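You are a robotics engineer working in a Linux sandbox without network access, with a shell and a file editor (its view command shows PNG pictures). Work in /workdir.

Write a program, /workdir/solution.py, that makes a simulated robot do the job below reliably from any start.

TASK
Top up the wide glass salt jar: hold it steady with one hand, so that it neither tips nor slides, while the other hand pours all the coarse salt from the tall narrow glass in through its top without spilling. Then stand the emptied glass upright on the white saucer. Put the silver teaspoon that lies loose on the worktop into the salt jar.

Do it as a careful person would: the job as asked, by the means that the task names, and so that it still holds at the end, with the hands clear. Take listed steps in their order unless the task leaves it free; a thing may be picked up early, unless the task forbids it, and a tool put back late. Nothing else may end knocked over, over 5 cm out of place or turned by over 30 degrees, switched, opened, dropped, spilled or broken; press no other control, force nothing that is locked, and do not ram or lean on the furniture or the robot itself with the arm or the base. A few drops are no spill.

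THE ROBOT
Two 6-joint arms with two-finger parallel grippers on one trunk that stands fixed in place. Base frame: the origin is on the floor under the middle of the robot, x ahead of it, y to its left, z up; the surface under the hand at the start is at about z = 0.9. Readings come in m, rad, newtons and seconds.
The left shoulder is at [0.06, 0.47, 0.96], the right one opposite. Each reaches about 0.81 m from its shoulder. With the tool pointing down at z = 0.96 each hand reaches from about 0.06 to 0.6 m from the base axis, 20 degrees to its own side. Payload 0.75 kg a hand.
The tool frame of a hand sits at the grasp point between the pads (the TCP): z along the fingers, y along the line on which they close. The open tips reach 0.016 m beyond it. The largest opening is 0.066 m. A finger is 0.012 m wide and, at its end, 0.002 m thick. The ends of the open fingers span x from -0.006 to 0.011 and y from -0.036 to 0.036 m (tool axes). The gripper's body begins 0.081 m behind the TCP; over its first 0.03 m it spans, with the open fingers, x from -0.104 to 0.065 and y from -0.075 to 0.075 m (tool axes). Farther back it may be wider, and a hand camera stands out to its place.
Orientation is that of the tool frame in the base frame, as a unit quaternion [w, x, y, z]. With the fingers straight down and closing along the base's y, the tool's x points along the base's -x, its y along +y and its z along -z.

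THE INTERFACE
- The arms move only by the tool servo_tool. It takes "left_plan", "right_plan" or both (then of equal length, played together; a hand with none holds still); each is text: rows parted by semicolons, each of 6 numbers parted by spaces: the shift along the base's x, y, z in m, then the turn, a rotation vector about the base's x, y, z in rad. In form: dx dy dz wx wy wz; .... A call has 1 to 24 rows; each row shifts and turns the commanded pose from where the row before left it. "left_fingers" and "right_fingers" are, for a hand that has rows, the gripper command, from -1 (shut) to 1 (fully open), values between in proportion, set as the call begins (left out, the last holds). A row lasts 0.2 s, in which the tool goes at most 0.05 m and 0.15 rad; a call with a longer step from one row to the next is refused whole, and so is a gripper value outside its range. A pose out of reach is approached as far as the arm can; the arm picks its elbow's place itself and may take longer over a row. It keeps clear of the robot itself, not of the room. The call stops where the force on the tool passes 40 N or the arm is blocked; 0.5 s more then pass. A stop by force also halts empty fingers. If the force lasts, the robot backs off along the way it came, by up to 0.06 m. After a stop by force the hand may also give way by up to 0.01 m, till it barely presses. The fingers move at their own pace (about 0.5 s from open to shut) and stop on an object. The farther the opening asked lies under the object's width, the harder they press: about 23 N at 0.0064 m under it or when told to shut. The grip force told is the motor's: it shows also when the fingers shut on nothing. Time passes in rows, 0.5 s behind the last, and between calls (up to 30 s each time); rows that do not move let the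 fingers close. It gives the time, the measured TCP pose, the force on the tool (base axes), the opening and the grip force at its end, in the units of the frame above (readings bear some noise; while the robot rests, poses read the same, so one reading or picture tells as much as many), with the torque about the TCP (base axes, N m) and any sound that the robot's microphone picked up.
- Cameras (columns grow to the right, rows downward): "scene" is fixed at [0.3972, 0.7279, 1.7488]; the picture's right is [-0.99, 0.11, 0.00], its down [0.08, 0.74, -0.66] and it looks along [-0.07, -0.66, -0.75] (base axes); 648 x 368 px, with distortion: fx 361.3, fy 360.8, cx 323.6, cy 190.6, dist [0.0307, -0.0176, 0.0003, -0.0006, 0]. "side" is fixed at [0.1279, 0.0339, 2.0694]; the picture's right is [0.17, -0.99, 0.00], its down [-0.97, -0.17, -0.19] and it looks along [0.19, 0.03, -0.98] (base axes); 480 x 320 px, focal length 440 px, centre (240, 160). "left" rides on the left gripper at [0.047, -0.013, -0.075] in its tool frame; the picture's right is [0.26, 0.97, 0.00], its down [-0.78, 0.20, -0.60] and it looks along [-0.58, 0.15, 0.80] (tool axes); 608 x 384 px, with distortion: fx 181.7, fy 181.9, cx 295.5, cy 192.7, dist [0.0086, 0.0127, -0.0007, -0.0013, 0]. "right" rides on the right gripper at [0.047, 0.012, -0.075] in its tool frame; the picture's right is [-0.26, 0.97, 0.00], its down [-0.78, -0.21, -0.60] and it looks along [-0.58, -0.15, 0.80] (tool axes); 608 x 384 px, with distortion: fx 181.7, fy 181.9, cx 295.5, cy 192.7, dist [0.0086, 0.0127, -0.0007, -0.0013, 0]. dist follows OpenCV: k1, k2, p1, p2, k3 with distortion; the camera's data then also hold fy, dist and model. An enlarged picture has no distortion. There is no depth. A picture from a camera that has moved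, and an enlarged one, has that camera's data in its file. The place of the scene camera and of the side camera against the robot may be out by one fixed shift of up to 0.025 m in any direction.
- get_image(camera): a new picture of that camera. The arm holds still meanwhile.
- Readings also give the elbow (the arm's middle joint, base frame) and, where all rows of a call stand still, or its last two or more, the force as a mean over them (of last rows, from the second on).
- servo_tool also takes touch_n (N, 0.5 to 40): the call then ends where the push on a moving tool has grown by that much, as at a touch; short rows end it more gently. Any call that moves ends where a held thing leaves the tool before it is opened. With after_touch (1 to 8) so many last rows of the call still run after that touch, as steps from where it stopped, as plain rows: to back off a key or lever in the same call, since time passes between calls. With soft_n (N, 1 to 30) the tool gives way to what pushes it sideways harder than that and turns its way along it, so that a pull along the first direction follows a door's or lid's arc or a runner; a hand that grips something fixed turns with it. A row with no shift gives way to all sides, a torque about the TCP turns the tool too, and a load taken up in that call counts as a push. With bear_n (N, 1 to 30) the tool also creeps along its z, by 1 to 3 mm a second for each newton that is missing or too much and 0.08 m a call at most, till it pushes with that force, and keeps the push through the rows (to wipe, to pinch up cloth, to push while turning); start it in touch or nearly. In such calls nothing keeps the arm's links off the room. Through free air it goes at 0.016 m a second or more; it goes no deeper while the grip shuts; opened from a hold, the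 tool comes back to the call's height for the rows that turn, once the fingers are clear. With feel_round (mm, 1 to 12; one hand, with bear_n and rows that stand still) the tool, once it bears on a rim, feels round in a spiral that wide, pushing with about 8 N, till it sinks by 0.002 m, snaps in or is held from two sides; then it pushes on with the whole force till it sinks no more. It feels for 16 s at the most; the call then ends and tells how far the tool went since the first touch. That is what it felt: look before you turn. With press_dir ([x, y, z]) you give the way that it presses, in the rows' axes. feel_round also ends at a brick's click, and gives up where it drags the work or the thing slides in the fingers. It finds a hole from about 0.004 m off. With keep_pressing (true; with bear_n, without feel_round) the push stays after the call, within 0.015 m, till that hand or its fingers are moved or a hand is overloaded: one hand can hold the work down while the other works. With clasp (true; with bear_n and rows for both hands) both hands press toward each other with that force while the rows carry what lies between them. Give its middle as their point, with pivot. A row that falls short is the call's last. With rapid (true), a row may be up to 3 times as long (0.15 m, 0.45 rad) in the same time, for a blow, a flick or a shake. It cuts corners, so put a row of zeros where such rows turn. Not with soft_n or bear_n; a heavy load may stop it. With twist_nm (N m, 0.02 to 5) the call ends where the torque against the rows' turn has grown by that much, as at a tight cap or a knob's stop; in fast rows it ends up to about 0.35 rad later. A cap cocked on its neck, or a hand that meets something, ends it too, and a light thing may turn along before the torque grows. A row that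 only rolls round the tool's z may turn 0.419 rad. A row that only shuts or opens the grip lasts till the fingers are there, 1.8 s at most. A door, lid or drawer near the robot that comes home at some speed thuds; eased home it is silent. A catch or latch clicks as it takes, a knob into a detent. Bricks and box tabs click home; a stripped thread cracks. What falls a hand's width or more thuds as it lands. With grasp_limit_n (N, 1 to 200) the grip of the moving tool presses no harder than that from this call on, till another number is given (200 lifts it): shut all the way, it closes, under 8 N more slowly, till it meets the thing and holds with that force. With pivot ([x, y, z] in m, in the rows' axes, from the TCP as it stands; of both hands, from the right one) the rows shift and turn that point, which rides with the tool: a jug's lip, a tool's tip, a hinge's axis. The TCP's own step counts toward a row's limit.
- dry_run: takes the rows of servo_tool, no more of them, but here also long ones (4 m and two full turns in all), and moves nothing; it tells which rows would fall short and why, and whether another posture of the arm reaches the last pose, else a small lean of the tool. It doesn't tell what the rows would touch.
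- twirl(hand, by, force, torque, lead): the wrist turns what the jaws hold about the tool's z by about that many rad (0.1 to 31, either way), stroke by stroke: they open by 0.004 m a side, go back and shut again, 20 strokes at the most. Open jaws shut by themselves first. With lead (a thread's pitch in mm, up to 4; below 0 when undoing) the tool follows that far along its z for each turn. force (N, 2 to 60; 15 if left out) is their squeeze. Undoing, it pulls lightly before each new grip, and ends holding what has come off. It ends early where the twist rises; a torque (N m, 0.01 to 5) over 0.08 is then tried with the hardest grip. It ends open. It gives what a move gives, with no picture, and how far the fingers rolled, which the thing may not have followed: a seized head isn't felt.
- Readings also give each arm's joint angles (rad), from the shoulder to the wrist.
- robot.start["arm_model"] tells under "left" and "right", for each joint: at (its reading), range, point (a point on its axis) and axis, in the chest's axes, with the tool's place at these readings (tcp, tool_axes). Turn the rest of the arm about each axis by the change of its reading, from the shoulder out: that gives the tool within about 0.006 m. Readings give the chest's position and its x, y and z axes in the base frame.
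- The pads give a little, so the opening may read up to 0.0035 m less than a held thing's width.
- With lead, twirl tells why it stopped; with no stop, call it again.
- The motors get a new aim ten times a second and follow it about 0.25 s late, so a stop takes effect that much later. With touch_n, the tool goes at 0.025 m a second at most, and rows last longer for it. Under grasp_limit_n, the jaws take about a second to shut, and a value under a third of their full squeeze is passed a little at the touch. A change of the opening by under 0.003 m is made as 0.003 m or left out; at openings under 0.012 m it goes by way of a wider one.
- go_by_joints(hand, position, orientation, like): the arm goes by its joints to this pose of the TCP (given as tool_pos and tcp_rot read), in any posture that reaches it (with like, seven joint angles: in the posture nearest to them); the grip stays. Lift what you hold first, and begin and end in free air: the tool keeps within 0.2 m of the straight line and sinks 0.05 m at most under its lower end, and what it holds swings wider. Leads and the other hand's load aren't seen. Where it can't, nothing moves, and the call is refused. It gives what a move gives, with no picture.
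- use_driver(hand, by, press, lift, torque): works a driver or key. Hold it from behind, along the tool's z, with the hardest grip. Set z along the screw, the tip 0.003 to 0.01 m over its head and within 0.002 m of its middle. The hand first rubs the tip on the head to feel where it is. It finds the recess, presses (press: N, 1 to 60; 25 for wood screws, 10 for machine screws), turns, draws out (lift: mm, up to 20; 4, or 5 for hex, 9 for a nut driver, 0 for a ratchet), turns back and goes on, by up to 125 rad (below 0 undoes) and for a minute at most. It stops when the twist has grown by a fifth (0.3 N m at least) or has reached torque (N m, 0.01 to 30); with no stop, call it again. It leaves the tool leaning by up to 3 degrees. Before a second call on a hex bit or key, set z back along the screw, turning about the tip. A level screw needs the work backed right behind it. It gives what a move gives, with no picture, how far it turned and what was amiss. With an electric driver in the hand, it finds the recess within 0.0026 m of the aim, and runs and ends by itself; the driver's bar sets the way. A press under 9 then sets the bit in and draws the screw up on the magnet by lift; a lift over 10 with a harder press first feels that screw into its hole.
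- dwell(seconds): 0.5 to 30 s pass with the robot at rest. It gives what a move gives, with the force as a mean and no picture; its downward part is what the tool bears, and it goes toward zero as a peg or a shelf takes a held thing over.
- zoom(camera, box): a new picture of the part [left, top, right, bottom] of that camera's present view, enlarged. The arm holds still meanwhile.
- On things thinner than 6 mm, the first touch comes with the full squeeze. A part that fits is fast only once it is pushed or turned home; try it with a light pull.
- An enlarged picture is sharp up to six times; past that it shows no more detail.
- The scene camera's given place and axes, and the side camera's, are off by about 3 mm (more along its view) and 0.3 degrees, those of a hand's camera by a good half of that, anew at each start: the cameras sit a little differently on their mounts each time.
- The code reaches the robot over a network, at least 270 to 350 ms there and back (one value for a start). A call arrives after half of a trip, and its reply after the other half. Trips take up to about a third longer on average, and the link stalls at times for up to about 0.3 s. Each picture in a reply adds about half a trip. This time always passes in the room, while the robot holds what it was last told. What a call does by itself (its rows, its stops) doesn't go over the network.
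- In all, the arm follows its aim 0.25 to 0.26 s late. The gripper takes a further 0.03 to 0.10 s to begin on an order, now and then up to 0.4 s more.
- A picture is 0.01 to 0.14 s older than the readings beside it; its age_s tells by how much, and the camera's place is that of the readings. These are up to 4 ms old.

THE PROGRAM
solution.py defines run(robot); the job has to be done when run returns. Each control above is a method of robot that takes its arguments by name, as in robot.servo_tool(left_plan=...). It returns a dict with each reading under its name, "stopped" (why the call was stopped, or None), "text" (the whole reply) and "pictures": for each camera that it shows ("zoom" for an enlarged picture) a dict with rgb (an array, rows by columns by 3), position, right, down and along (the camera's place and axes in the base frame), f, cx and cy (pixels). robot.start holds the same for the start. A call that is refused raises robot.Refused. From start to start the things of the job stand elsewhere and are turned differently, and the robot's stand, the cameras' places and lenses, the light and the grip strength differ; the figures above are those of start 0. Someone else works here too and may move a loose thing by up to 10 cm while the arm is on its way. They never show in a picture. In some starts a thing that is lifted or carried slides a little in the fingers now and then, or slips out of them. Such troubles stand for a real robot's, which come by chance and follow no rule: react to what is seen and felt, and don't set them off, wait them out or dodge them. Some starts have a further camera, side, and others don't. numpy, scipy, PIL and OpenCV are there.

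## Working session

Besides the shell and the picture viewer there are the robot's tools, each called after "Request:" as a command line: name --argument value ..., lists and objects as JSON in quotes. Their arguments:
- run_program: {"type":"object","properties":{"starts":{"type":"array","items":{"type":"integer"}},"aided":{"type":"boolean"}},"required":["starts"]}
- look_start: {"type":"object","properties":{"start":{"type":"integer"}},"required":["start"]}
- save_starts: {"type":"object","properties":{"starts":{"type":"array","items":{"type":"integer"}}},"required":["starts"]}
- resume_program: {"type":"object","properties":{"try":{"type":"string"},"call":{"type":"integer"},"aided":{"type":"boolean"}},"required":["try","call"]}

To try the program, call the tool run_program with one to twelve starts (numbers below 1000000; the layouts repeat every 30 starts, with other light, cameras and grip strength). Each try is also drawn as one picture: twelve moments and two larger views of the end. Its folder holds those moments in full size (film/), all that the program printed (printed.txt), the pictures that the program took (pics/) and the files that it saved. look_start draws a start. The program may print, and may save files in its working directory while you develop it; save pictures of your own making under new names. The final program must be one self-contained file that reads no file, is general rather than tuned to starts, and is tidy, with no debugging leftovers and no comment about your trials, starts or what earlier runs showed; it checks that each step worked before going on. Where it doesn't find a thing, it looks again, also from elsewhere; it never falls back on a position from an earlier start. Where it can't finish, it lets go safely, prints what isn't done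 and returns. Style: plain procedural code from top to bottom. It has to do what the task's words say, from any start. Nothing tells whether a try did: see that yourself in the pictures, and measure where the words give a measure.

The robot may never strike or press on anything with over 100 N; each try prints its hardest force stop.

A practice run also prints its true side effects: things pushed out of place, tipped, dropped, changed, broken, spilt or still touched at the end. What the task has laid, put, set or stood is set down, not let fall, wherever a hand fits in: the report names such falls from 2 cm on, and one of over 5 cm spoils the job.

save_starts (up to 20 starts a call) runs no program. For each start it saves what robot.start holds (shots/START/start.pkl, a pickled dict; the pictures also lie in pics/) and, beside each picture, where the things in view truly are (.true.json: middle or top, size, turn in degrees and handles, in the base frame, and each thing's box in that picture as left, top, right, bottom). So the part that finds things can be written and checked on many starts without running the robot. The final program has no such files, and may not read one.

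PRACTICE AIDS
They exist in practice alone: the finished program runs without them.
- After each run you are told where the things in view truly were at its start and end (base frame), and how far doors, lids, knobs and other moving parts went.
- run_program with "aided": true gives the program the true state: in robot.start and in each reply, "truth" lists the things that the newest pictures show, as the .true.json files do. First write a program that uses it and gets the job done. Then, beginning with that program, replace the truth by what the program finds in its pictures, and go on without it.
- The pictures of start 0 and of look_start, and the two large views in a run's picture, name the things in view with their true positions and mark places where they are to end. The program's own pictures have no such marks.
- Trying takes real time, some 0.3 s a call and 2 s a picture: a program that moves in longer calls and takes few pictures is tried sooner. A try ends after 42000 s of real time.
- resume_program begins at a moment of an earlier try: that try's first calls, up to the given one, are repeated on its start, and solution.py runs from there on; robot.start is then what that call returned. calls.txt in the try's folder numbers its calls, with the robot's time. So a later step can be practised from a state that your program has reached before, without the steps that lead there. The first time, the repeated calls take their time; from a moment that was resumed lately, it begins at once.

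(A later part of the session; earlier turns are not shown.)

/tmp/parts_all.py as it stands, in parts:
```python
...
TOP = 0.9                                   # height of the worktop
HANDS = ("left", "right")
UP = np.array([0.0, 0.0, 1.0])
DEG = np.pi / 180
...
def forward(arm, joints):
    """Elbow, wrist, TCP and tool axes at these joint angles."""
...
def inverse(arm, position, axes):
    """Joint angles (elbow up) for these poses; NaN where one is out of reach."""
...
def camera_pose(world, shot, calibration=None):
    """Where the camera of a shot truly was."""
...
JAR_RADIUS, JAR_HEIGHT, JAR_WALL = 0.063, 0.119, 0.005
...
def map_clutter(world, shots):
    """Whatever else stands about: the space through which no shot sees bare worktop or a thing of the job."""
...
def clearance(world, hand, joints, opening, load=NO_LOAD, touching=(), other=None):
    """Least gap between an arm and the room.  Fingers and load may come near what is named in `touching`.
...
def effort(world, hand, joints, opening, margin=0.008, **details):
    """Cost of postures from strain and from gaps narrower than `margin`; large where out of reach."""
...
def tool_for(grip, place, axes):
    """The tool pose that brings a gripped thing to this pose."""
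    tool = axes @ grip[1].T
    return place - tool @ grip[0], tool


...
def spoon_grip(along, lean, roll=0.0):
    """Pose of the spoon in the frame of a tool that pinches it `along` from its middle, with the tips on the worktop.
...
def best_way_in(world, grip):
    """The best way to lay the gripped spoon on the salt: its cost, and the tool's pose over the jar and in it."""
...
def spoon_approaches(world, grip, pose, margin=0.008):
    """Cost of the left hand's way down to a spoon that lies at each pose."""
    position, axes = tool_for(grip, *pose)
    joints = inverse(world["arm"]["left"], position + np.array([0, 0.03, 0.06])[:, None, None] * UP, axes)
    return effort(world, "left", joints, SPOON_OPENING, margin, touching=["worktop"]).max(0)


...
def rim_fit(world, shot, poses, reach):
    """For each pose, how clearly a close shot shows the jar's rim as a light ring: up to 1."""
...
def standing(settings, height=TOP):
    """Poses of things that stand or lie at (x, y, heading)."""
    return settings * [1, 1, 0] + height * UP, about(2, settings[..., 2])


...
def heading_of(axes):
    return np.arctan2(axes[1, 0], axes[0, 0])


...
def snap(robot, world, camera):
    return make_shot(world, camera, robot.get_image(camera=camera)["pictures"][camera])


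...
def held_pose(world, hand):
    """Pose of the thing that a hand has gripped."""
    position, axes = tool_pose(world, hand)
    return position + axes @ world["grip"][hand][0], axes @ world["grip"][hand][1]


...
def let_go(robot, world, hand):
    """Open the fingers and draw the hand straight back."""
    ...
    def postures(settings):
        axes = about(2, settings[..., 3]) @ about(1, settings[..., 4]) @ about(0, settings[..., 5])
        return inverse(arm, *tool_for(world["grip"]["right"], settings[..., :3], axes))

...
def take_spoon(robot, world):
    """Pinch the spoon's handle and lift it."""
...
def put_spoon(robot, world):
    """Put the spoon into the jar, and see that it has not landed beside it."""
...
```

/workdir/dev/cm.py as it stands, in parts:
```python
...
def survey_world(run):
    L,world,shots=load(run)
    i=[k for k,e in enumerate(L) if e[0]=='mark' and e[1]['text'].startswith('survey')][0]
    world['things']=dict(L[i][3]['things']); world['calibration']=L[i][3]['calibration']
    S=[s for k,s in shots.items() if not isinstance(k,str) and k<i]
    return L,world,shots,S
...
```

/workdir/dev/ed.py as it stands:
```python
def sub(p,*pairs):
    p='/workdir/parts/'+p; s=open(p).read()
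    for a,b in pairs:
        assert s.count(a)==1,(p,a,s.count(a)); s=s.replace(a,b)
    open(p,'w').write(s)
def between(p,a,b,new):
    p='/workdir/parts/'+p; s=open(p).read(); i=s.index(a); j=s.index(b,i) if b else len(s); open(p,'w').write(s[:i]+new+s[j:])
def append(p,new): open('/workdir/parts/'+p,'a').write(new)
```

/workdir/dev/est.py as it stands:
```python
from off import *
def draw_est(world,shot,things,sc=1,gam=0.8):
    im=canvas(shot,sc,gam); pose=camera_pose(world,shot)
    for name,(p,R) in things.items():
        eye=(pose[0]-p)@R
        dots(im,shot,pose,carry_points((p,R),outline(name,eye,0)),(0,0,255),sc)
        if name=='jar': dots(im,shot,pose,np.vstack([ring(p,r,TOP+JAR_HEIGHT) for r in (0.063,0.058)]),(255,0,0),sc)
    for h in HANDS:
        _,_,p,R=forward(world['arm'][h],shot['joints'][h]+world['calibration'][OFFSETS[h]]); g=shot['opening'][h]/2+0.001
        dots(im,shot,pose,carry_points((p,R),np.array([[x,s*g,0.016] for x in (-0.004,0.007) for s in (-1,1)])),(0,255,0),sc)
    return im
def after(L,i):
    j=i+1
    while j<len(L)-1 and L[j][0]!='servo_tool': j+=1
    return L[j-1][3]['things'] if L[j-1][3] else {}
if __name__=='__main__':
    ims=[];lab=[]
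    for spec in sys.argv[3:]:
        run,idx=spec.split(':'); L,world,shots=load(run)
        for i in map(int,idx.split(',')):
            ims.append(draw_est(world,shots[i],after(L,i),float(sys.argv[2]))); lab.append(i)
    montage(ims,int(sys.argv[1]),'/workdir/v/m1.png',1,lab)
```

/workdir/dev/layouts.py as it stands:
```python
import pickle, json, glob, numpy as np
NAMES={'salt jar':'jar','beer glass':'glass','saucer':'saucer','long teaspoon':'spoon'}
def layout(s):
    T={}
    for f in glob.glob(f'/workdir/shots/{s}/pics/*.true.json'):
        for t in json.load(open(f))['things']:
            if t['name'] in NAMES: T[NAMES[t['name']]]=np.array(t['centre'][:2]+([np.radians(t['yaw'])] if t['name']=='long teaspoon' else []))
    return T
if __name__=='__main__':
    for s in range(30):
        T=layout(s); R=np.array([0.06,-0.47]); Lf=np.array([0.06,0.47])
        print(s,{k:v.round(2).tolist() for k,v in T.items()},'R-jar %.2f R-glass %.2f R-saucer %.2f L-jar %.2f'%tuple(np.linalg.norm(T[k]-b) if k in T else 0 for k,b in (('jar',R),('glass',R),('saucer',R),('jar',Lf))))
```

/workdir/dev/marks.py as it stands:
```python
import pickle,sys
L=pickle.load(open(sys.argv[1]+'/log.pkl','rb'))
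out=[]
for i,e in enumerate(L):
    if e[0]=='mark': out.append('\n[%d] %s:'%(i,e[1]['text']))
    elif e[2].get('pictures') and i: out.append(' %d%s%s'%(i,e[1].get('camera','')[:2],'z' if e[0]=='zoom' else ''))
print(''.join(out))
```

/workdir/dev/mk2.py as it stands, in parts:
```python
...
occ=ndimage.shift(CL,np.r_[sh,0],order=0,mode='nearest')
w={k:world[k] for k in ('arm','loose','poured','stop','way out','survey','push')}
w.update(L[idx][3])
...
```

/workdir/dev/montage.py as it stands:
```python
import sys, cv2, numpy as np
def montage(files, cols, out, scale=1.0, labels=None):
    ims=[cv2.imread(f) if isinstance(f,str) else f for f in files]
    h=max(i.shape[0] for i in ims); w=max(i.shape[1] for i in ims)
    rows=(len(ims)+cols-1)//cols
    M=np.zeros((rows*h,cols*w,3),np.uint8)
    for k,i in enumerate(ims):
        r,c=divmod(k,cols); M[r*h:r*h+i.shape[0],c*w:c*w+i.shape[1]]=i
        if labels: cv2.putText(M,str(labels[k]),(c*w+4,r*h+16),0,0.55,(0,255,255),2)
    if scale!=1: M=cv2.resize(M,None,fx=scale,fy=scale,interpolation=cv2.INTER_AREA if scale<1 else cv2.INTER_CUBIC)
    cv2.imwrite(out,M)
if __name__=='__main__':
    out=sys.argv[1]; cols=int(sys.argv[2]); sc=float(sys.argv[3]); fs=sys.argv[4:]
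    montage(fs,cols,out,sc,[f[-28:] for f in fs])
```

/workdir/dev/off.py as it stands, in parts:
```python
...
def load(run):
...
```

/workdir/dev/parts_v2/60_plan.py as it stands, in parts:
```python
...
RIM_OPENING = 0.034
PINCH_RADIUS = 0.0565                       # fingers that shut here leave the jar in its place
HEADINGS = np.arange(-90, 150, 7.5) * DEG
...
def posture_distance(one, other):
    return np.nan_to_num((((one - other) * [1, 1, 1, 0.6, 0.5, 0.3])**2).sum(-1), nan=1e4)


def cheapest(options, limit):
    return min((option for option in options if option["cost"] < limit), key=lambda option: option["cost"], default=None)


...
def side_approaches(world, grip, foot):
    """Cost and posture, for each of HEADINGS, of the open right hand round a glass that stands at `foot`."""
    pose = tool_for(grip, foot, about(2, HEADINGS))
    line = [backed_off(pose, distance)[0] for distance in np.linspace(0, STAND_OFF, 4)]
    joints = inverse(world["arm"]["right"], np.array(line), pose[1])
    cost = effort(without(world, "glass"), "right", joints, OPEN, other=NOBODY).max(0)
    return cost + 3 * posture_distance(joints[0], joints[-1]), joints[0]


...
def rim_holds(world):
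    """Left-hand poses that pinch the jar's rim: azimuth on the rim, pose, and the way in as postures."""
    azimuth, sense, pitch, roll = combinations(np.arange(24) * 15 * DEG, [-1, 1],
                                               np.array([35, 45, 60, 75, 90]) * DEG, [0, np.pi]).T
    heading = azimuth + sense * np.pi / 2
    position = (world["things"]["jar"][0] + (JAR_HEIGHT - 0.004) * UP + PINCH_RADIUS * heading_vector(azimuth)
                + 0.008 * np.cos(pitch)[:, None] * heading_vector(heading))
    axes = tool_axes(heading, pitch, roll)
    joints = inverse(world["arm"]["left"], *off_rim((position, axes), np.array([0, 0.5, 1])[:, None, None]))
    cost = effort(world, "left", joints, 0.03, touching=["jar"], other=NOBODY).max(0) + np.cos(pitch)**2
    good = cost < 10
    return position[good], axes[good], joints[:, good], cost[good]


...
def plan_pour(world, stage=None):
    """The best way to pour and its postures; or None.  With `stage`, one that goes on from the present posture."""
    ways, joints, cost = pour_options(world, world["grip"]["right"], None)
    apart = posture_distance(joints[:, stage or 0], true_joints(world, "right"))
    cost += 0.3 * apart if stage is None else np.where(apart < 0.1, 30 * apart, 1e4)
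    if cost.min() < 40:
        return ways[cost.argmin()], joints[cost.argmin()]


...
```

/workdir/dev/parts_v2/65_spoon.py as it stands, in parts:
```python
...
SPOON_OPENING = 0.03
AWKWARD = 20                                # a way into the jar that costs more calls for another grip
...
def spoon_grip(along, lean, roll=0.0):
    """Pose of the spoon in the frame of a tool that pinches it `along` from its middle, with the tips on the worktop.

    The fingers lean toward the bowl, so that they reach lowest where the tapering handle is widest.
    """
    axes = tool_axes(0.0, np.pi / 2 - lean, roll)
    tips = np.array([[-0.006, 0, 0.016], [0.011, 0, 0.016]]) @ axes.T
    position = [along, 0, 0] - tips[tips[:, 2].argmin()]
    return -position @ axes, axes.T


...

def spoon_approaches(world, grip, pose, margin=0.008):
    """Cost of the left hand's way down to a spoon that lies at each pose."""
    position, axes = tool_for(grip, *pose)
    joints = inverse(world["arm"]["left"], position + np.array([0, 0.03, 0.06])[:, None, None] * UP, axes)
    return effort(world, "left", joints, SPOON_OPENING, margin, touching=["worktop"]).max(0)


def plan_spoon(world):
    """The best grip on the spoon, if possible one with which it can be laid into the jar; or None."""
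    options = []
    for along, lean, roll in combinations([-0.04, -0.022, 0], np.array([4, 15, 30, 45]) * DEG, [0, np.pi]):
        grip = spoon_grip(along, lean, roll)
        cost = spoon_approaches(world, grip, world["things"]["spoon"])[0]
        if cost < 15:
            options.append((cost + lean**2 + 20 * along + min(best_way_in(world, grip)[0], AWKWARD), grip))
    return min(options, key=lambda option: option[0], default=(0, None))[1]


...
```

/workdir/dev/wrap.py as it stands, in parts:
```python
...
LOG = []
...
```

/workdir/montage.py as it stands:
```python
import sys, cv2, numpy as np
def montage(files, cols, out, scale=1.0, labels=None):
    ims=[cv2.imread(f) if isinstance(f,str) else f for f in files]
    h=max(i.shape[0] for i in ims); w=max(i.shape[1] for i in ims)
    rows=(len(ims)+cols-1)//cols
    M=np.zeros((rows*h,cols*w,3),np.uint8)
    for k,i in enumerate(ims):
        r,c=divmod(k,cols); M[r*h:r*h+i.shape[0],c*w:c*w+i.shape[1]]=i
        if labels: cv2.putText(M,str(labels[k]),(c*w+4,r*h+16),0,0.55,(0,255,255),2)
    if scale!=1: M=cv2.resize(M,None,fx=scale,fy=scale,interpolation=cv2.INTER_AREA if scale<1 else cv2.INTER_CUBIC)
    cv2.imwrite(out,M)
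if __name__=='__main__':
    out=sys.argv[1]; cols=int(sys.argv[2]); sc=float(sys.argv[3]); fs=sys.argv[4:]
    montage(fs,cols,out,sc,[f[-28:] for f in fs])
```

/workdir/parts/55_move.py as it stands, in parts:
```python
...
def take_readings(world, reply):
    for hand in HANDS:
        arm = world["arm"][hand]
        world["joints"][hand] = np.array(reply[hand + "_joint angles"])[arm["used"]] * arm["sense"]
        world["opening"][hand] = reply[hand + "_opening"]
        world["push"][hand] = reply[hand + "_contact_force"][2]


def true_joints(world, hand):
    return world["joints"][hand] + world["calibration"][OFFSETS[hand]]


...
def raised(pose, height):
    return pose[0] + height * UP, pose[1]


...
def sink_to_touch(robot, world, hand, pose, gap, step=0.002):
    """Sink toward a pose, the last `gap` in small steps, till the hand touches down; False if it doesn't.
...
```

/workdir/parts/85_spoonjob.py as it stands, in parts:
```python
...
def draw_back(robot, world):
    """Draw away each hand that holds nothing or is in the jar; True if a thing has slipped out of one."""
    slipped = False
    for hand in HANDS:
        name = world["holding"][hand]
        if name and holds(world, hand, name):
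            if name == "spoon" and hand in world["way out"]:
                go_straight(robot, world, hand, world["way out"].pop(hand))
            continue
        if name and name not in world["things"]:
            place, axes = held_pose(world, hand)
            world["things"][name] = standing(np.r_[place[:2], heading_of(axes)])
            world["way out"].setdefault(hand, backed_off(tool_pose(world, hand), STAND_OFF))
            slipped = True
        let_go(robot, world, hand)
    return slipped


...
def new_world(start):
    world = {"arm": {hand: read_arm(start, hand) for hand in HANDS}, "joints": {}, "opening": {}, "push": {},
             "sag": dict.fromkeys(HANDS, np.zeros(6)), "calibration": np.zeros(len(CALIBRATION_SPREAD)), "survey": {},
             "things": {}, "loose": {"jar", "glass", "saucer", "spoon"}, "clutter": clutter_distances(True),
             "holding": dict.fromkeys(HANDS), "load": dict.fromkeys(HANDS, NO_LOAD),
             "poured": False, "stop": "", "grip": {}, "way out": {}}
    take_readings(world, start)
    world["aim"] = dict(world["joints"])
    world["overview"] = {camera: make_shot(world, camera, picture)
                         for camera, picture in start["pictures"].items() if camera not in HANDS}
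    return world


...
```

```bash
cd /workdir/dev; python3 marks.py ../runs/026_start19 | tail -32; python3 est.py 2 1.5 026_start19:66,72,83,91
```

```text
[35] travel left -> True: 36le 37scz 38siz
[39] best_of -> [1 0 0] 0.41:
[40] close_look jar -> True:
[41] come_to left jar -> True: 43le
[44] best_of -> [0 0 0] 0.53:
[45] close_look jar -> True:
[49] set_fingers left -> 0.0108: 50le
[51] best_of -> [-2  5  0] 0.50:
[52] close_look jar -> True:
[53] hold_jar -> True:
[55] set_fingers left -> 0.0337:
[59] travel left -> True:
[60] plan_hold -> 7.6:
[62] set_fingers left -> 0.0337:
[64] travel left -> True: 65le 66scz 67siz
[68] best_of -> [-4 -1  0] 0.33:
[69] close_look jar -> True:
[70] come_to left jar -> True: 72le
[73] best_of -> [-2  1  0] 0.29:
[74] close_look jar -> False:
[75] hold_jar -> False:
[77] plan_hold -> 7.3:
[79] set_fingers left -> 0.0337:
[81] travel left -> True: 82le 83scz 84siz
[85] best_of -> [0 0 0] 0.32:
[86] close_look jar -> True:
[87] come_to left jar -> True: 91le
[92] best_of -> [-2  2  0] 0.27:
[93] close_look jar -> False:
[94] hold_jar -> False:
[97] travel left -> True:
[98] end:
```

```bash
cd /workdir/dev; python3 est.py 2 1.5 026_start19:43,50,65,72
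```

```text
(no output)
```

View /workdir/v/m1.png

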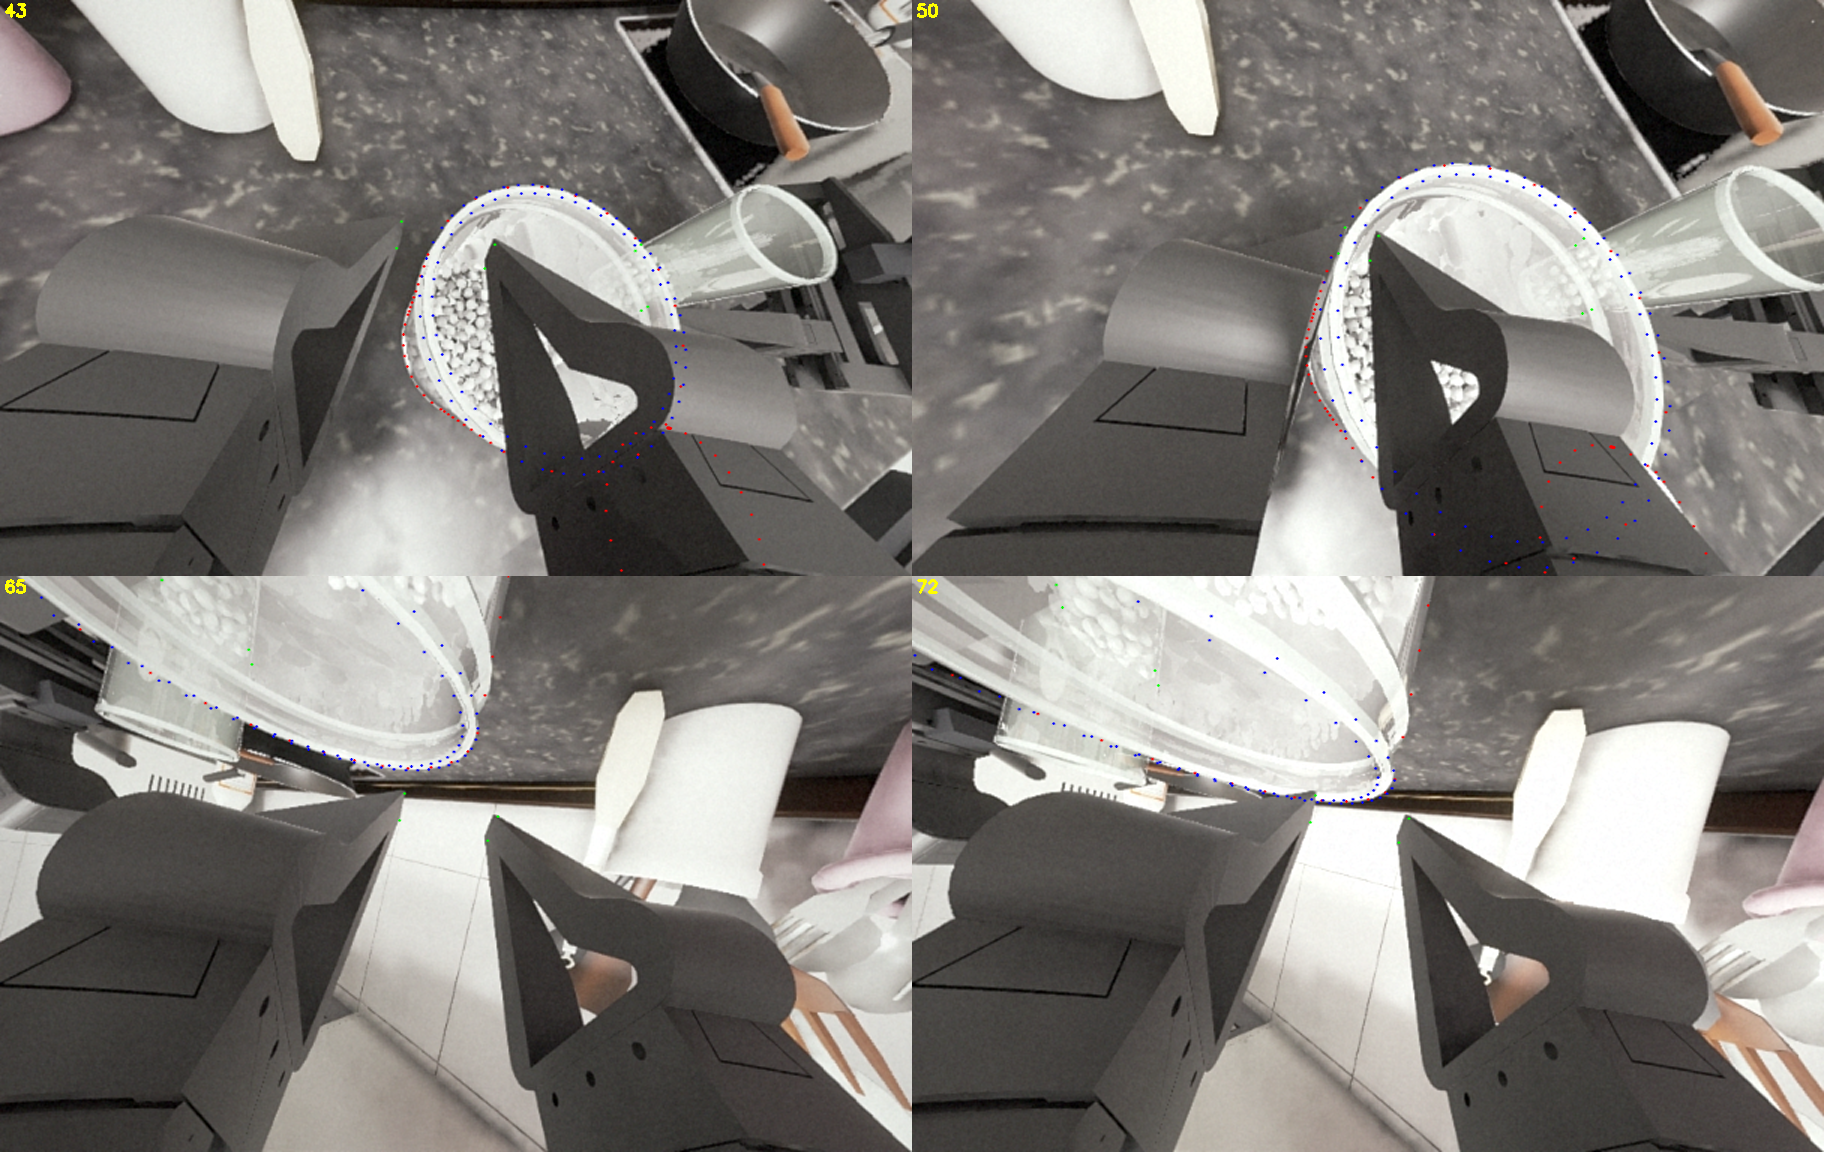

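```bash
cd /workdir/dev; cat > hs.py <<'E'
from off import *
for run in sorted(glob.glob('/workdir/runs/02[03]_*')+glob.glob('/workdir/runs/015_*')):
    L,world,shots=load(run); out=[]
    for i,e in enumerate(L):
        if e[0]=='mark' and e[1]['text'].startswith('close_look jar'):
            s=shots[max(k for k in shots if not isinstance(k,str) and k<i and shots[k]['camera']=='left')]
            world['things']=dict(e[3]['things']); world['calibration']=e[3]['calibration']; p,R=world['things']['jar']
            sc=rim_fit(world,s,(p[None],R[None]),0.003)[0]
            ax=forward(world['arm']['left'],s['joints']['left'])[3]
            out.append('p%.0f h%.0f %.2f'%(np.arcsin(-ax[2,2])/DEG,1e3*(camera_pose(world,s)[0][2]-TOP-JAR_HEIGHT),sc))
    print(run[-11:],' | '.join(out[:3]),flush=True)
E
python3 hs.py
```

```text
/015_start0 p37 h115 0.58 | p35 h99 0.58 | p36 h80 0.19
015_start19 p36 h111 0.59 | p35 h101 0.60 | p34 h89 0.32
/015_start2 p37 h105 0.66 | p35 h98 0.68 | p35 h76 0.37
015_start21 p36 h113 0.48 | p34 h101 0.48 | p35 h79 0.44
/015_start4 p37 h115 0.61 | p36 h98 0.65 | p36 h78 0.60
/015_start8 p37 h110 0.60 | p36 h99 0.62 | p36 h78 0.22
020_start10 p35 h116 0.58 | p34 h103 0.66 | p34 h77 0.60
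020_start11 p37 h114 0.57 | p35 h96 0.52 | p35 h74 0.44
020_start12 p34 h116 0.61 | p33 h103 0.62 | p33 h79 0.62
020_start14 p37 h104 0.49 | p35 h96 0.45 | p35 h74 0.41
020_start15 p35 h113 0.49 | p34 h104 0.48 | p34 h76 0.52
020_start16 p38 h114 0.60 | p37 h101 0.67 | p37 h83 0.64
/020_start7 p37 h106 0.68 | p35 h99 0.68 | p35 h77 0.64
/020_start9 p35 h114 0.52 | p35 h101 0.45 | p34 h79 0.23
/023_start0 p38 h115 0.60 | p37 h100 0.60 | p37 h76 0.55
023_start12 p35 h115 0.63 | p33 h102 0.67 | p33 h78 0.59
023_start19 p36 h109 0.61 | p35 h103 0.58 | p35 h86 0.48
023_start23 p39 h113 0.51 | p37 h101 0.52 | p37 h76 0.48
/023_start5 p38 h114 0.67 | p36 h99 0.68 | p36 h75 0.66
/023_start9 p37 h113 0.53 | p35 h99 0.51 | p35 h75 0.47
```

```bash
cd /workdir/dev; python3 - <<'E'
from ed import *
sub('60_plan.py',('''def cheapest(options, limit):
    return min((option for option in options if option["cost"] < limit), key=lambda option: option["cost"], default=None)
''','''def misgiving(world, hand, joints):
    """Cost of postures like those in which a hand has already failed to take hold of something."""
    return sum(2.5 * np.exp(-posture_distance(joints, missed) / 0.06) for missed in world["missed"][hand])


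def cheapest(options, limit):
    fair = [option for option in options if option["cost"] < limit]
    return min(fair, key=lambda option: option["cost"], default=None)
'''),
('''    return cost + 3 * posture_distance(joints[0], joints[-1]), joints[0]
''','''    return cost + 3 * posture_distance(joints[0], joints[-1]) + misgiving(world, "right", joints[0]), joints[0]
'''),
('''    """Left-hand poses that pinch the jar's rim: azimuth on the rim, pose, and the way in as postures."""''',
'''    """Left-hand poses that pinch the jar's rim, with the way in as postures, and their cost.

    Those cost more from which the hand's camera would see the rim edge on.
    """'''),
('''    good = cost < 10
''','''    cost += np.clip(120 * (0.055 - (axes @ CAMERA)[:, 2]), 0, None) + misgiving(world, "left", joints[0])
    good = cost < 20
'''),
('''PINCH_RADIUS = 0.0565 ''','''CAMERA = np.array([0.047, 0, -0.075])       # a hand's camera, in its tool's frame
PINCH_RADIUS = 0.0565 '''),
('''        if cost.min() < 40:
            options.append({"cost": cost.min() + 100''','''        cost += misgiving(world, "right", joints[2])
        if cost.min() < 40:
            options.append({"cost": cost.min() + 100'''))
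sub('65_spoon.py',('''    return effort(world, "left", joints, SPOON_OPENING, margin, touching=["worktop"]).max(0)
''','''    cost = effort(world, "left", joints, SPOON_OPENING, margin, touching=["worktop"]).max(0)
    return cost + misgiving(world, "left", joints[0])
'''))
sub('85_spoonjob.py',('''            continue
        if name and name not in world["things"]:''','''            continue
        if hand in world["way out"]:
            world["missed"][hand].append(true_joints(world, hand))
        if name and name not in world["things"]:'''),
('''             "poured": False, "stop": "", "grip": {}, "way out": {}}''','''             "missed": {hand: [] for hand in HANDS}, "poured": False, "stop": "", "grip": {}, "way out": {}}'''))
E
sed -i "s/for k in ('arm','loose','poured','stop','way out','survey','push')/for k in ('arm','loose','poured','stop','way out','survey','push','missed')/" mk2.py; cat fake.py
```

```text
# offline kinematic stand-in: runs the job's flow with true places, no pictures
import off
from off import *
from layouts import layout
import json
st=pickle.load(open('/workdir/shots/0/start.pkl','rb'))
CL=np.load('/workdir/dev/clutter_1.npy')
def stand(s):
    for f in glob.glob(f'/workdir/shots/{s}/pics/*.true.json'):
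        for t in json.load(open(f))['things']:
            if t['name']=='washer programme dial': return np.rint((np.array(t['centre'][:2])-[0.192,0.641])*100).astype(int)
class Robot:
    class Refused(Exception): pass
LOGS=[]
def aim_along(robot,world,hand,aims):
    aims=np.array(aims); world['aim'][hand]=aims[-1]; world['joints'][hand]=world['target']
    return True
def lead_through(robot,world,hand,path,pace,boldness):
    dense=np.concatenate([a+np.linspace(0,1,5)[1:,None]*(b-a) for a,b in zip(path,path[1:])])
    length=np.maximum(rows_needed(steps_between(world["arm"][hand],path)),np.abs(np.diff(path,axis=0)).max(1)/0.2).sum()
    w=without(world,'glass') if hand=='right' and 'glass' in world['loose'] else world
    gap=clearance(w,hand,dense,world['opening'][hand],world['load'][hand],touching=['worktop']+(['jar'] if hand=='left' and not world['holding']['left']=='spoon' else [])+(['saucer'] if hand=='right' else [])).min()
    m=world['stat']; m['rows']+=length/pace+5; m['gap']=min(m['gap'],(gap,world['phase'])); m['theta '+hand]=min(m.get('theta '+hand,9),dense[:,2].min()-0.196)
    if hand=='right' and world['holding']['right'] and world['phase']=='carry_glass':
        ax=forward(world['arm'][hand],dense)[3]@world['grip']['right'][1]; m['tilt']=max(m['tilt'],np.arccos(ax[:,2,2].min())/DEG)
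    world['joints'][hand]=path[-1]; world['aim'][hand]=path[-1]+SAG; return True
def set_fingers(robot,world,hand,opening,force=200):
    world['opening'][hand]=opening if opening else (0.054 if hand=='right' else 0.01); return world['opening'][hand]
def sink_to_touch(robot,world,hand,pose,gap):
    return off.go_straight(robot,world,hand,pose)
for n,f in dict(lead_through=lead_through,set_fingers=set_fingers,sink_to_touch=sink_to_touch,relax=lambda *a:True,snap=lambda *a:{'x':1},look_round=lambda *a:[None],
    close_look=lambda *a:True,check_grip=lambda *a:{'x':1},shows=lambda *a:True,shows_salt=lambda *a:False,picture_worktop=lambda *a:{},find_things=lambda *a:None).items(): setattr(off,n,f)
def traced(name,show=None):
    f=getattr(off,name)
    def g(*a,**k):
        w=[x for x in a if isinstance(x,dict) and 'arm' in x][0]; old=w['phase']
        if name in('carry_glass','tip_glass','hold_jar','take_glass','take_spoon','lower_glass','lay_spoon_in'): w['phase']=name
        r=f(*a,**k); w['phase']=old
        if r is None or r is False: LOGS.append(name+'!')
        elif show and show(a,r): LOGS.append(show(a,r))
        return r
    setattr(off,name,g)
for n in ('carry_glass','tip_glass','hold_jar','take_glass','take_spoon','lower_glass','travel','lay_spoon_in','follow','set_spoon_down'): traced(n)
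traced('plan_grasp',lambda a,r:'g%.0f h%.0f p%.0f'%(r['cost'],heading_of(r['axes'])/DEG,np.arcsin(-r['grip'][1][2,2])/DEG))
traced('plan_pour',lambda a,r:len(a)==1 and 'way%s'%np.rint(r[0]/[DEG,1,DEG,0.001]).astype(int).tolist())
traced('plan_spoon',lambda a,r:'sp a%.0f p%.0f in%.0f'%(-1e3*r[0]@r[1][:,0],np.arctan2(-r[1][2,2],r[1][2,0])/DEG,best_way_in(a[0],r)[0]))
def mkworld(s,T=None):
    w=new_world(st); T=T or layout(s)
    w['things']={k:standing(np.r_[v[:2],v[2] if len(v)>2 else 0]) for k,v in T.items()}
    w['clutter']=clutter_distances(ndimage.shift(CL,np.r_[stand(s),0],order=0,mode='nearest'))
    w['stat']={'rows':0,'gap':(1,''),'tilt':0}; w['phase']=''
    for h in HANDS: w['joints'][h]=inverse(w['arm'][h],np.array(PARKED[0])*[1,1 if h=='left' else -1,1],tool_axes(*(np.array(PARKED[1])*[1 if h=='left' else -1,1,1]*DEG)))
    return w
def job(w,steps=None):
    LOGS.clear(); ok=True
    for step,needs in steps or ((off.pour_salt,()),(off.stand_glass,()),(off.put_spoon,())):
        if not off.carry_out(Robot,w,step,needs): ok=False; break
    m=w['stat']
    return ok,'%s rows %d gap %.0f %s tilt %.0f thL %.2f thR %.2f | %s'%('OK ' if ok else 'BAD',m['rows'],m['gap'][0]*1e3,m['gap'][1][:9],m['tilt'],m.get('theta left',9),m.get('theta right',9),' '.join(LOGS)[:200])
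if __name__=='__main__':
    for s in map(int,sys.argv[1:]):
        t=time.time(); print(s,job(mkworld(s))[1],'%.0fs'%(time.time()-t),flush=True)
```

```bash
cd /workdir/dev; cp clutter_1.npy clutter_1_old.npy; python3 - <<'E'
from cm import *
L,world,shots,S=survey_world('023_start5'); map_clutter(world,S); occ=world['clutter']==0
old=np.load('clutter_1_old.npy'); print(old.shape,old.dtype,old.sum(),occ.sum()); np.save('clutter_1.npy',occ)
E
sed -i "s/world\['aim'\]\[hand\]=path\[-1\]+SAG/world['aim'][hand]=path[-1]/" fake.py
(python3 fake.py $(seq 0 14) > /tmp/f1.txt 2>&1 &) ; python3 fake.py $(seq 15 29) > /tmp/f2.txt 2>&1; sleep 20; cat /tmp/f1.txt /tmp/f2.txt
```

```text
(68, 130, 29) bool 32762 33225
0 OK  rows 602 gap -3 take_spoo tilt 11 thL 0.80 thR 1.37 | g6 h38 p18 way[30, -1, 13, 14] sp a-12 p86 in7 14s
1 OK  rows 645 gap 8 lay_spoon tilt 5 thL 0.92 thR 0.78 | g4 h-38 p24 way[38, -1, 13, 14] sp a-34 p75 in3 20s
2 OK  rows 689 gap 8 lay_spoon tilt 14 thL 0.73 thR 0.42 | g8 h-38 p24 way[60, 1, 0, 26] sp a-34 p75 in3 12s
3 OK  rows 625 gap 8 lay_spoon tilt 3 thL 0.92 thR 0.95 | g4 h-7 p24 way[30, -1, 13, 14] sp a-34 p75 in3 19s
4 OK  rows 595 gap 8 tip_glass tilt 2 thL 0.75 thR 0.51 | g7 h-15 p24 way[30, -1, 7, 14] sp a-38 p75 in2 16s
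5 OK  rows 640 gap 8 tip_glass tilt 18 thL 0.72 thR 1.09 | g7 h82 p24 way[22, -1, 13, 14] sp a-38 p75 in2 19s
6 OK  rows 564 gap 7 tip_glass tilt 2 thL 0.54 thR 0.76 | g5 h68 p24 way[98, 1, 7, 14] sp a-38 p75 in3 13s
7 OK  rows 586 gap 8 tip_glass tilt 4 thL 0.56 thR 1.16 | g4 h-7 p24 way[22, -1, 13, 14] sp a-38 p75 in2 16s
8 OK  rows 621 gap 3 take_spoo tilt 12 thL 0.81 thR 1.29 | g5 h15 p24 way[30, -1, 13, 14] sp a-12 p86 in7 15s
9 OK  rows 589 gap 8 tip_glass tilt 6 thL 0.89 thR 1.15 | g4 h-7 p24 way[30, -1, 13, 14] sp a-38 p60 in2 24s
10 OK  rows 586 gap 8 tip_glass tilt 7 thL 0.82 thR 1.17 | g4 h0 p24 way[15, -1, 13, 14] sp a-38 p75 in2 19s
11 OK  rows 598 gap 6 take_spoo tilt 3 thL 0.92 thR 0.77 | g4 h-23 p24 way[30, -1, 13, 14] sp a-34 p75 in3 21s
12 OK  rows 586 gap 8 lay_spoon tilt 2 thL 0.92 thR 1.04 | g4 h-38 p24 way[15, -1, 13, 14] sp a-34 p75 in3 19s
13 OK  rows 638 gap 8 lay_spoon tilt 5 thL 0.57 thR 1.31 | g4 h-23 p24 way[15, -1, 13, 14] sp a-34 p75 in3 16s
14 OK  rows 587 gap 7 tip_glass tilt 9 thL 0.57 thR 0.90 | g5 h52 p24 way[90, 1, 7, 14] sp a-34 p75 in6 12s
15 OK  rows 628 gap 8 tip_glass tilt 4 thL 0.68 thR 1.22 | g4 h-23 p24 way[22, -1, 13, 14] sp a-38 p75 in3 13s
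16 OK  rows 606 gap 8 lay_spoon tilt 2 thL 0.60 thR 0.97 | g4 h-38 p24 way[15, -1, 13, 14] sp a-34 p75 in3 18s
17 OK  rows 584 gap 8 tip_glass tilt 6 thL 0.74 thR 1.15 | g4 h-15 p24 way[15, -1, 13, 14] sp a-38 p75 in2 18s
18 OK  rows 581 gap 8 tip_glass tilt 8 thL 0.57 thR 1.36 | g5 h-23 p24 way[22, -1, 13, 14] sp a-38 p75 in3 13s
19 OK  rows 673 gap 6 lay_spoon tilt 10 thL 0.37 thR 0.62 | g17 h15 p12 way[105, 1, 0, 26] sp a-30 p86 in11 12s
20 OK  rows 597 gap 8 tip_glass tilt 2 thL 0.90 thR 0.73 | g4 h-15 p24 way[38, -1, 7, 14] sp a-12 p86 in7 16s
21 OK  rows 554 gap 6 take_spoo tilt 3 thL 0.81 thR 1.21 | g4 h0 p24 way[15, -1, 13, 14] sp a-17 p86 in7 15s
22 OK  rows 590 gap 8 tip_glass tilt 3 thL 0.67 thR 1.00 | g4 h-23 p24 way[22, -1, 13, 14] sp a-38 p75 in3 15s
23 OK  rows 612 gap 7 tip_glass tilt 19 thL 0.52 thR 1.29 | g6 h60 p24 way[15, -1, 13, 14] sp a-38 p75 in3 14s
24 OK  rows 601 gap 8 tip_glass tilt 4 thL 0.53 thR 0.93 | g4 h-30 p24 way[22, -1, 13, 14] sp a-38 p75 in3 16s
25 OK  rows 602 gap 8 lay_spoon tilt 8 thL 0.79 thR 1.00 | g4 h-23 p24 way[15, -1, 13, 14] sp a-34 p75 in3 20s
26 OK  rows 582 gap 8 tip_glass tilt 7 thL 0.91 thR 1.38 | g4 h7 p24 way[30, -1, 13, 14] sp a-38 p75 in2 23s
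27 OK  rows 601 gap 6 tip_glass tilt 11 thL 0.92 thR 0.47 | g8 h-15 p6 way[45, -1, 0, 14] sp a-38 p75 in2 16s
28 OK  rows 577 gap 8 tip_glass tilt 6 thL 0.66 thR 1.31 | g5 h15 p24 way[22, -1, 13, 14] sp a-38 p75 in3 15s
29 OK  rows 596 gap 8 tip_glass tilt 2 thL 0.68 thR 0.65 | g5 h-38 p24 way[22, -1, 13, 14] sp a-38 p75 in3 15s
```

```bash
cd /workdir/dev; cat > so.py <<'E'
from cm import *
for run in sys.argv[1:]:
    L,world,shots,S=survey_world(run); map_clutter(world,S)
    i=[k for k,e in enumerate(L) if e[0]=='mark' and e[1]['text'].startswith('plan_spoon')]
    for e in L[:i[0]]:
        if 'time' in e[2]: take_readings(world,e[2])
    for k in i[:2]:
        world['things']=dict(L[k][3]['things']); print(run,world['things']['spoon'][0],heading_of(world['things']['spoon'][1])/DEG)
        for roll in (0,np.pi):
          for lean in (-30,-15,-4,4,15,30):
            out=[]
            for along in (-0.04,-0.022,0,0.012):
                g=spoon_grip(along,lean*DEG,roll); p,R=tool_for(g,*world['things']['spoon'])
                j=inverse(world['arm']['left'],p+np.array([0,0.03,0.06])[:,None]*UP,R)
                gap=clearance(world,'left',j,0.03,touching=['worktop','spoon']).min() if np.isfinite(j).all() else np.nan
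                out.append('c%6.1f gap%4.0f in%5.1f'%(spoon_approaches(world,g,world['things']['spoon'])[0],1e3*gap,best_way_in(world,g)[0]))
            print('  roll %.0f lean %3d'%(roll,lean),' | '.join(out))
E
python3 so.py 023_start0 015_start8
```

```text
023_start0 [0.56 0.35 0.9 ] -125.58287269453476
  roll 0 lean -30 c   0.0 gap  33 in  7.6 | c   0.0 gap  41 in 28.9 | c   0.0 gap  41 in 38.3 | c   0.0 gap  41 in 36.3
  roll 0 lean -15 c   0.0 gap  21 in  6.3 | c   0.0 gap  40 in  8.7 | c   0.0 gap  50 in 28.9 | c   0.0 gap  61 in 35.4
  roll 0 lean  -4 c   0.8 gap   9 in  4.3 | c   0.1 gap  20 in  6.3 | c   0.0 gap  38 in 22.9 | c   0.0 gap  49 in 28.9
  roll 0 lean   4 c   0.8 gap   9 in  6.3 | c   0.3 gap  20 in  7.3 | c   0.0 gap  38 in 25.3 | c   0.0 gap  49 in 35.3
  roll 0 lean  15 c  33.8 gap -11 in  2.9 | c   1.4 gap   7 in  6.3 | c   0.6 gap  24 in 10.2 | c   0.4 gap  34 in 22.9
  roll 0 lean  30 c10000.0 gap nan in  1.9 | c  52.0 gap -21 in  2.7 | c  10.1 gap  -1 in  6.3 | c   1.3 gap   9 in  7.7
  roll 3 lean -30 c   0.0 gap  28 in 11.3 | c   0.0 gap  40 in 26.5 | c   0.0 gap  47 in 28.9 | c   0.0 gap  47 in 28.9
  roll 3 lean -15 c  18.7 gap  -4 in  6.2 | c   0.3 gap  13 in  8.4 | c   0.0 gap  31 in 23.8 | c   0.0 gap  41 in 28.9
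  roll 3 lean  -4 c  52.5 gap -22 in  3.8 | c  30.9 gap -10 in  5.3 | c   8.1 gap  -0 in  7.6 | c   0.7 gap   9 in 21.9
  roll 3 lean   4 c  70.0 gap -32 in  4.1 | c  35.0 gap -12 in  6.9 | c  18.7 gap  -4 in 12.3 | c   2.7 gap   4 in 22.9
  roll 3 lean  15 c  71.1 gap -32 in  1.7 | c  70.6 gap -32 in  4.3 | c  52.5 gap -22 in  7.0 | c  35.0 gap -12 in 11.1
  roll 3 lean  30 c10000.0 gap nan in  1.9 | c  94.9 gap -32 in  1.8 | c  72.2 gap -32 in  5.4 | c  70.8 gap -32 in  6.3
023_start0 [0.5  0.38 0.9 ] -132.687549354157
  roll 0 lean -30 c   0.0 gap  39 in  7.6 | c   0.0 gap  41 in 28.9 | c   0.0 gap  41 in 38.3 | c   0.0 gap  41 in 36.3
  roll 0 lean -15 c   0.1 gap  16 in  6.3 | c   0.0 gap  33 in  8.7 | c   0.0 gap  54 in 28.9 | c   0.0 gap  60 in 35.4
  roll 0 lean  -4 c  26.0 gap  -7 in  4.3 | c   3.1 gap   3 in  6.3 | c   0.0 gap  30 in 22.9 | c   0.0 gap  44 in 28.9
  roll 0 lean   4 c  26.0 gap  -7 in  6.3 | c   0.4 gap  12 in  7.3 | c   0.0 gap  30 in 25.3 | c   0.0 gap  44 in 35.3
  roll 0 lean  15 c  33.3 gap -11 in  2.9 | c  33.3 gap -11 in  6.3 | c   0.2 gap  15 in 10.2 | c   0.0 gap  29 in 22.9
  roll 0 lean  30 c  50.8 gap -21 in  1.9 | c  50.8 gap -21 in  2.7 | c  33.3 gap -11 in  6.3 | c   5.3 gap   1 in  7.7
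  roll 3 lean -30 c   0.0 gap  23 in 11.3 | c   0.0 gap  34 in 26.5 | c   0.0 gap  47 in 28.9 | c   0.0 gap  47 in 28.9
  roll 3 lean -15 c  30.9 gap -10 in  6.2 | c   8.1 gap  -0 in  8.4 | c   0.1 gap  20 in 23.8 | c   0.0 gap  32 in 28.9
  roll 3 lean  -4 c  70.0 gap -32 in  3.8 | c  52.5 gap -22 in  5.3 | c  18.7 gap  -4 in  7.6 | c   1.9 gap   5 in 21.9
  roll 3 lean   4 c  70.0 gap -32 in  4.1 | c  70.0 gap -32 in  6.9 | c  35.0 gap -12 in 12.3 | c   8.1 gap  -0 in 22.9
  roll 3 lean  15 c  70.0 gap -32 in  1.7 | c  70.0 gap -32 in  4.3 | c  70.0 gap -32 in  7.0 | c  52.5 gap -22 in 11.1
  roll 3 lean  30 c  75.3 gap -35 in  1.9 | c  70.0 gap -32 in  1.8 | c  70.0 gap -32 in  5.4 | c  70.0 gap -32 in  6.3
015_start8 [0.42 0.35 0.9 ] -122.062648062471
  roll 0 lean -30 c   0.0 gap  20 in  7.6 | c   0.0 gap  41 in 28.9 | c   0.0 gap  41 in 38.3 | c   0.0 gap  41 in 36.3
  roll 0 lean -15 c   9.5 gap  -1 in  6.3 | c   0.8 gap   9 in  8.7 | c   0.0 gap  33 in 28.9 | c   0.0 gap  41 in 35.4
  roll 0 lean  -4 c  50.8 gap -21 in  4.3 | c  26.0 gap  -7 in  6.3 | c   0.8 gap   9 in 22.9 | c   0.1 gap  16 in 28.9
  roll 0 lean   4 c  50.8 gap -21 in  6.3 | c  18.5 gap  -4 in  7.3 | c   0.1 gap  16 in 25.3 | c   0.0 gap  25 in 35.3
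  roll 0 lean  15 c  50.7 gap -21 in  2.9 | c  50.7 gap -21 in  6.3 | c  26.0 gap  -7 in 10.2 | c   5.3 gap   1 in 22.9
  roll 0 lean  30 c  57.8 gap -25 in  2.6 | c  50.8 gap -21 in  3.9 | c  50.8 gap -21 in  7.9 | c  33.3 gap -11 in 12.4
  roll 3 lean -30 c   2.7 gap   4 in 11.3 | c   0.0 gap  23 in 26.5 | c   0.0 gap  43 in 28.9 | c   0.0 gap  47 in 28.9
  roll 3 lean -15 c  45.3 gap -18 in  6.2 | c  39.7 gap -15 in  8.4 | c   8.1 gap  -0 in 23.8 | c   0.5 gap  10 in 28.9
  roll 3 lean  -4 c  70.0 gap -32 in  3.8 | c  70.0 gap -32 in  5.3 | c  45.3 gap -18 in  7.6 | c  30.9 gap -10 in 21.9
  roll 3 lean   4 c  70.0 gap -32 in  4.1 | c  70.0 gap -32 in  6.9 | c  52.5 gap -22 in 12.3 | c  52.5 gap -22 in 22.9
  roll 3 lean  15 c  70.0 gap -32 in  1.7 | c  70.0 gap -32 in  4.3 | c  70.0 gap -32 in  7.0 | c  70.0 gap -32 in 11.1
  roll 3 lean  30 c  75.3 gap -35 in  2.6 | c  75.3 gap -35 in  3.3 | c  70.0 gap -32 in  5.4 | c  70.0 gap -32 in  7.7
015_start8 [0.4 0.4 0.9] -127.4163376389534
  roll 0 lean -30 c   3.4 gap   3 in  7.6 | c   0.1 gap  19 in 28.9 | c   0.0 gap  41 in 38.3 | c   0.0 gap  41 in 36.3
  roll 0 lean -15 c  50.8 gap -21 in  6.3 | c   9.5 gap  -1 in  8.7 | c   0.1 gap  19 in 28.9 | c   0.1 gap  19 in 35.4
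  roll 0 lean  -4 c  50.8 gap -21 in  4.3 | c  50.8 gap -21 in  6.3 | c   5.3 gap   1 in 22.9 | c   0.8 gap   9 in 28.9
  roll 0 lean   4 c  50.8 gap -21 in  6.3 | c  50.7 gap -21 in  7.3 | c   1.2 gap   7 in 25.3 | c   0.8 gap   9 in 35.3
  roll 0 lean  15 c  52.5 gap -22 in  2.9 | c  50.7 gap -21 in  6.3 | c  18.5 gap  -4 in 10.2 | c   5.3 gap   1 in 22.9
  roll 0 lean  30 c  75.3 gap -35 in  2.6 | c  57.8 gap -25 in  3.9 | c  57.8 gap -25 in  7.9 | c  50.8 gap -21 in 12.4
  roll 3 lean -30 c  27.1 gap  -8 in 11.3 | c   3.8 gap   3 in 26.5 | c   0.2 gap  14 in 28.9 | c   0.0 gap  25 in 28.9
  roll 3 lean -15 c  52.5 gap -22 in  6.2 | c  52.5 gap -22 in  8.4 | c  39.7 gap -15 in 23.8 | c  30.9 gap -10 in 28.9
  roll 3 lean  -4 c  70.0 gap -32 in  3.8 | c  70.0 gap -32 in  5.3 | c  70.0 gap -32 in  7.6 | c  70.0 gap -32 in 21.9
  roll 3 lean   4 c  70.0 gap -32 in  4.1 | c  70.0 gap -32 in  6.9 | c  70.0 gap -32 in 12.3 | c  52.5 gap -22 in 22.9
  roll 3 lean  15 c  70.0 gap -32 in  1.7 | c  70.0 gap -32 in  4.3 | c  70.0 gap -32 in  7.0 | c  70.0 gap -32 in 11.1
  roll 3 lean  30 c  75.3 gap -35 in  2.6 | c  75.3 gap -35 in  3.3 | c  75.3 gap -35 in  5.4 | c  70.0 gap -32 in  7.7
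```

```bash
cd /workdir/dev; python3 - <<'E'
from ed import *
sub('65_spoon.py',('''    The fingers lean toward the bowl, so that they reach lowest where the tapering handle is widest.
''','''    Fingers that lean toward the bowl grip best: they reach lowest where the tapering handle is widest.
'''),
('''def spoon_approaches(world, grip, pose, margin=0.008):''','''def spoon_approaches(world, grip, pose, margin=0.012):'''),
('''np.array([4, 15, 30, 45]) * DEG, [0, np.pi]):''','''np.array([-30, -15, 4, 15, 30, 45]) * DEG, [0, np.pi]):'''),
('''        if cost < 15:
            options.append((cost + lean**2 + 20 * along + min(best_way_in(world, grip)[0], AWKWARD), grip))
''','''        if cost < 15:
            cost += lean**2 + 2 * (lean < 0) + 20 * along + min(best_way_in(world, grip)[0], AWKWARD)
            options.append((cost, grip))
'''))
E
cat > t_neg.py <<'E'
def tr():
    for e in LOG[::-1]:
        for t in e[2].get('truth',[]):
            if t['name']=='long teaspoon': return t
def test(robot,world):
    global plan_spoon
    world["sag"]=dict.fromkeys(HANDS,np.zeros(6))
    for along,lean in ((-0.04,-30),(-0.04,-15),(-0.022,-30),(-0.022,-15),(0,-15),(-0.04,-30),(-0.04,-15)):
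        plan_spoon=lambda w: spoon_grip(along,lean*DEG,0.0)
        ok=take_spoon(robot,world); snap(robot,world,'left'); print(along,lean,ok,world['opening']['left'],tr()['centre'],tr().get('tilt'),tr().get('yaw'))
        if ok:
            down=tool_for(world['grip']['left'],*standing(np.r_[held_pose(world,'left')[0][:2],heading_of(held_pose(world,'left')[1])]))
            print('  down',sink_to_touch(robot,world,'left',down,0.012))
            p,R=held_pose(world,'left'); world['things']['spoon']=standing(np.r_[p[:2],heading_of(R)]); world['way out']['left']=raised(down,0.05)
        let_go(robot,world,'left')
    plan_spoon=lambda w: spoon_grip(-0.04,-30*DEG,0.0)
    print(put_spoon(robot,world))
E
python3 mk2.py 023_start0 242 t_neg.py
```

```text
call number 146 mark
99531
```

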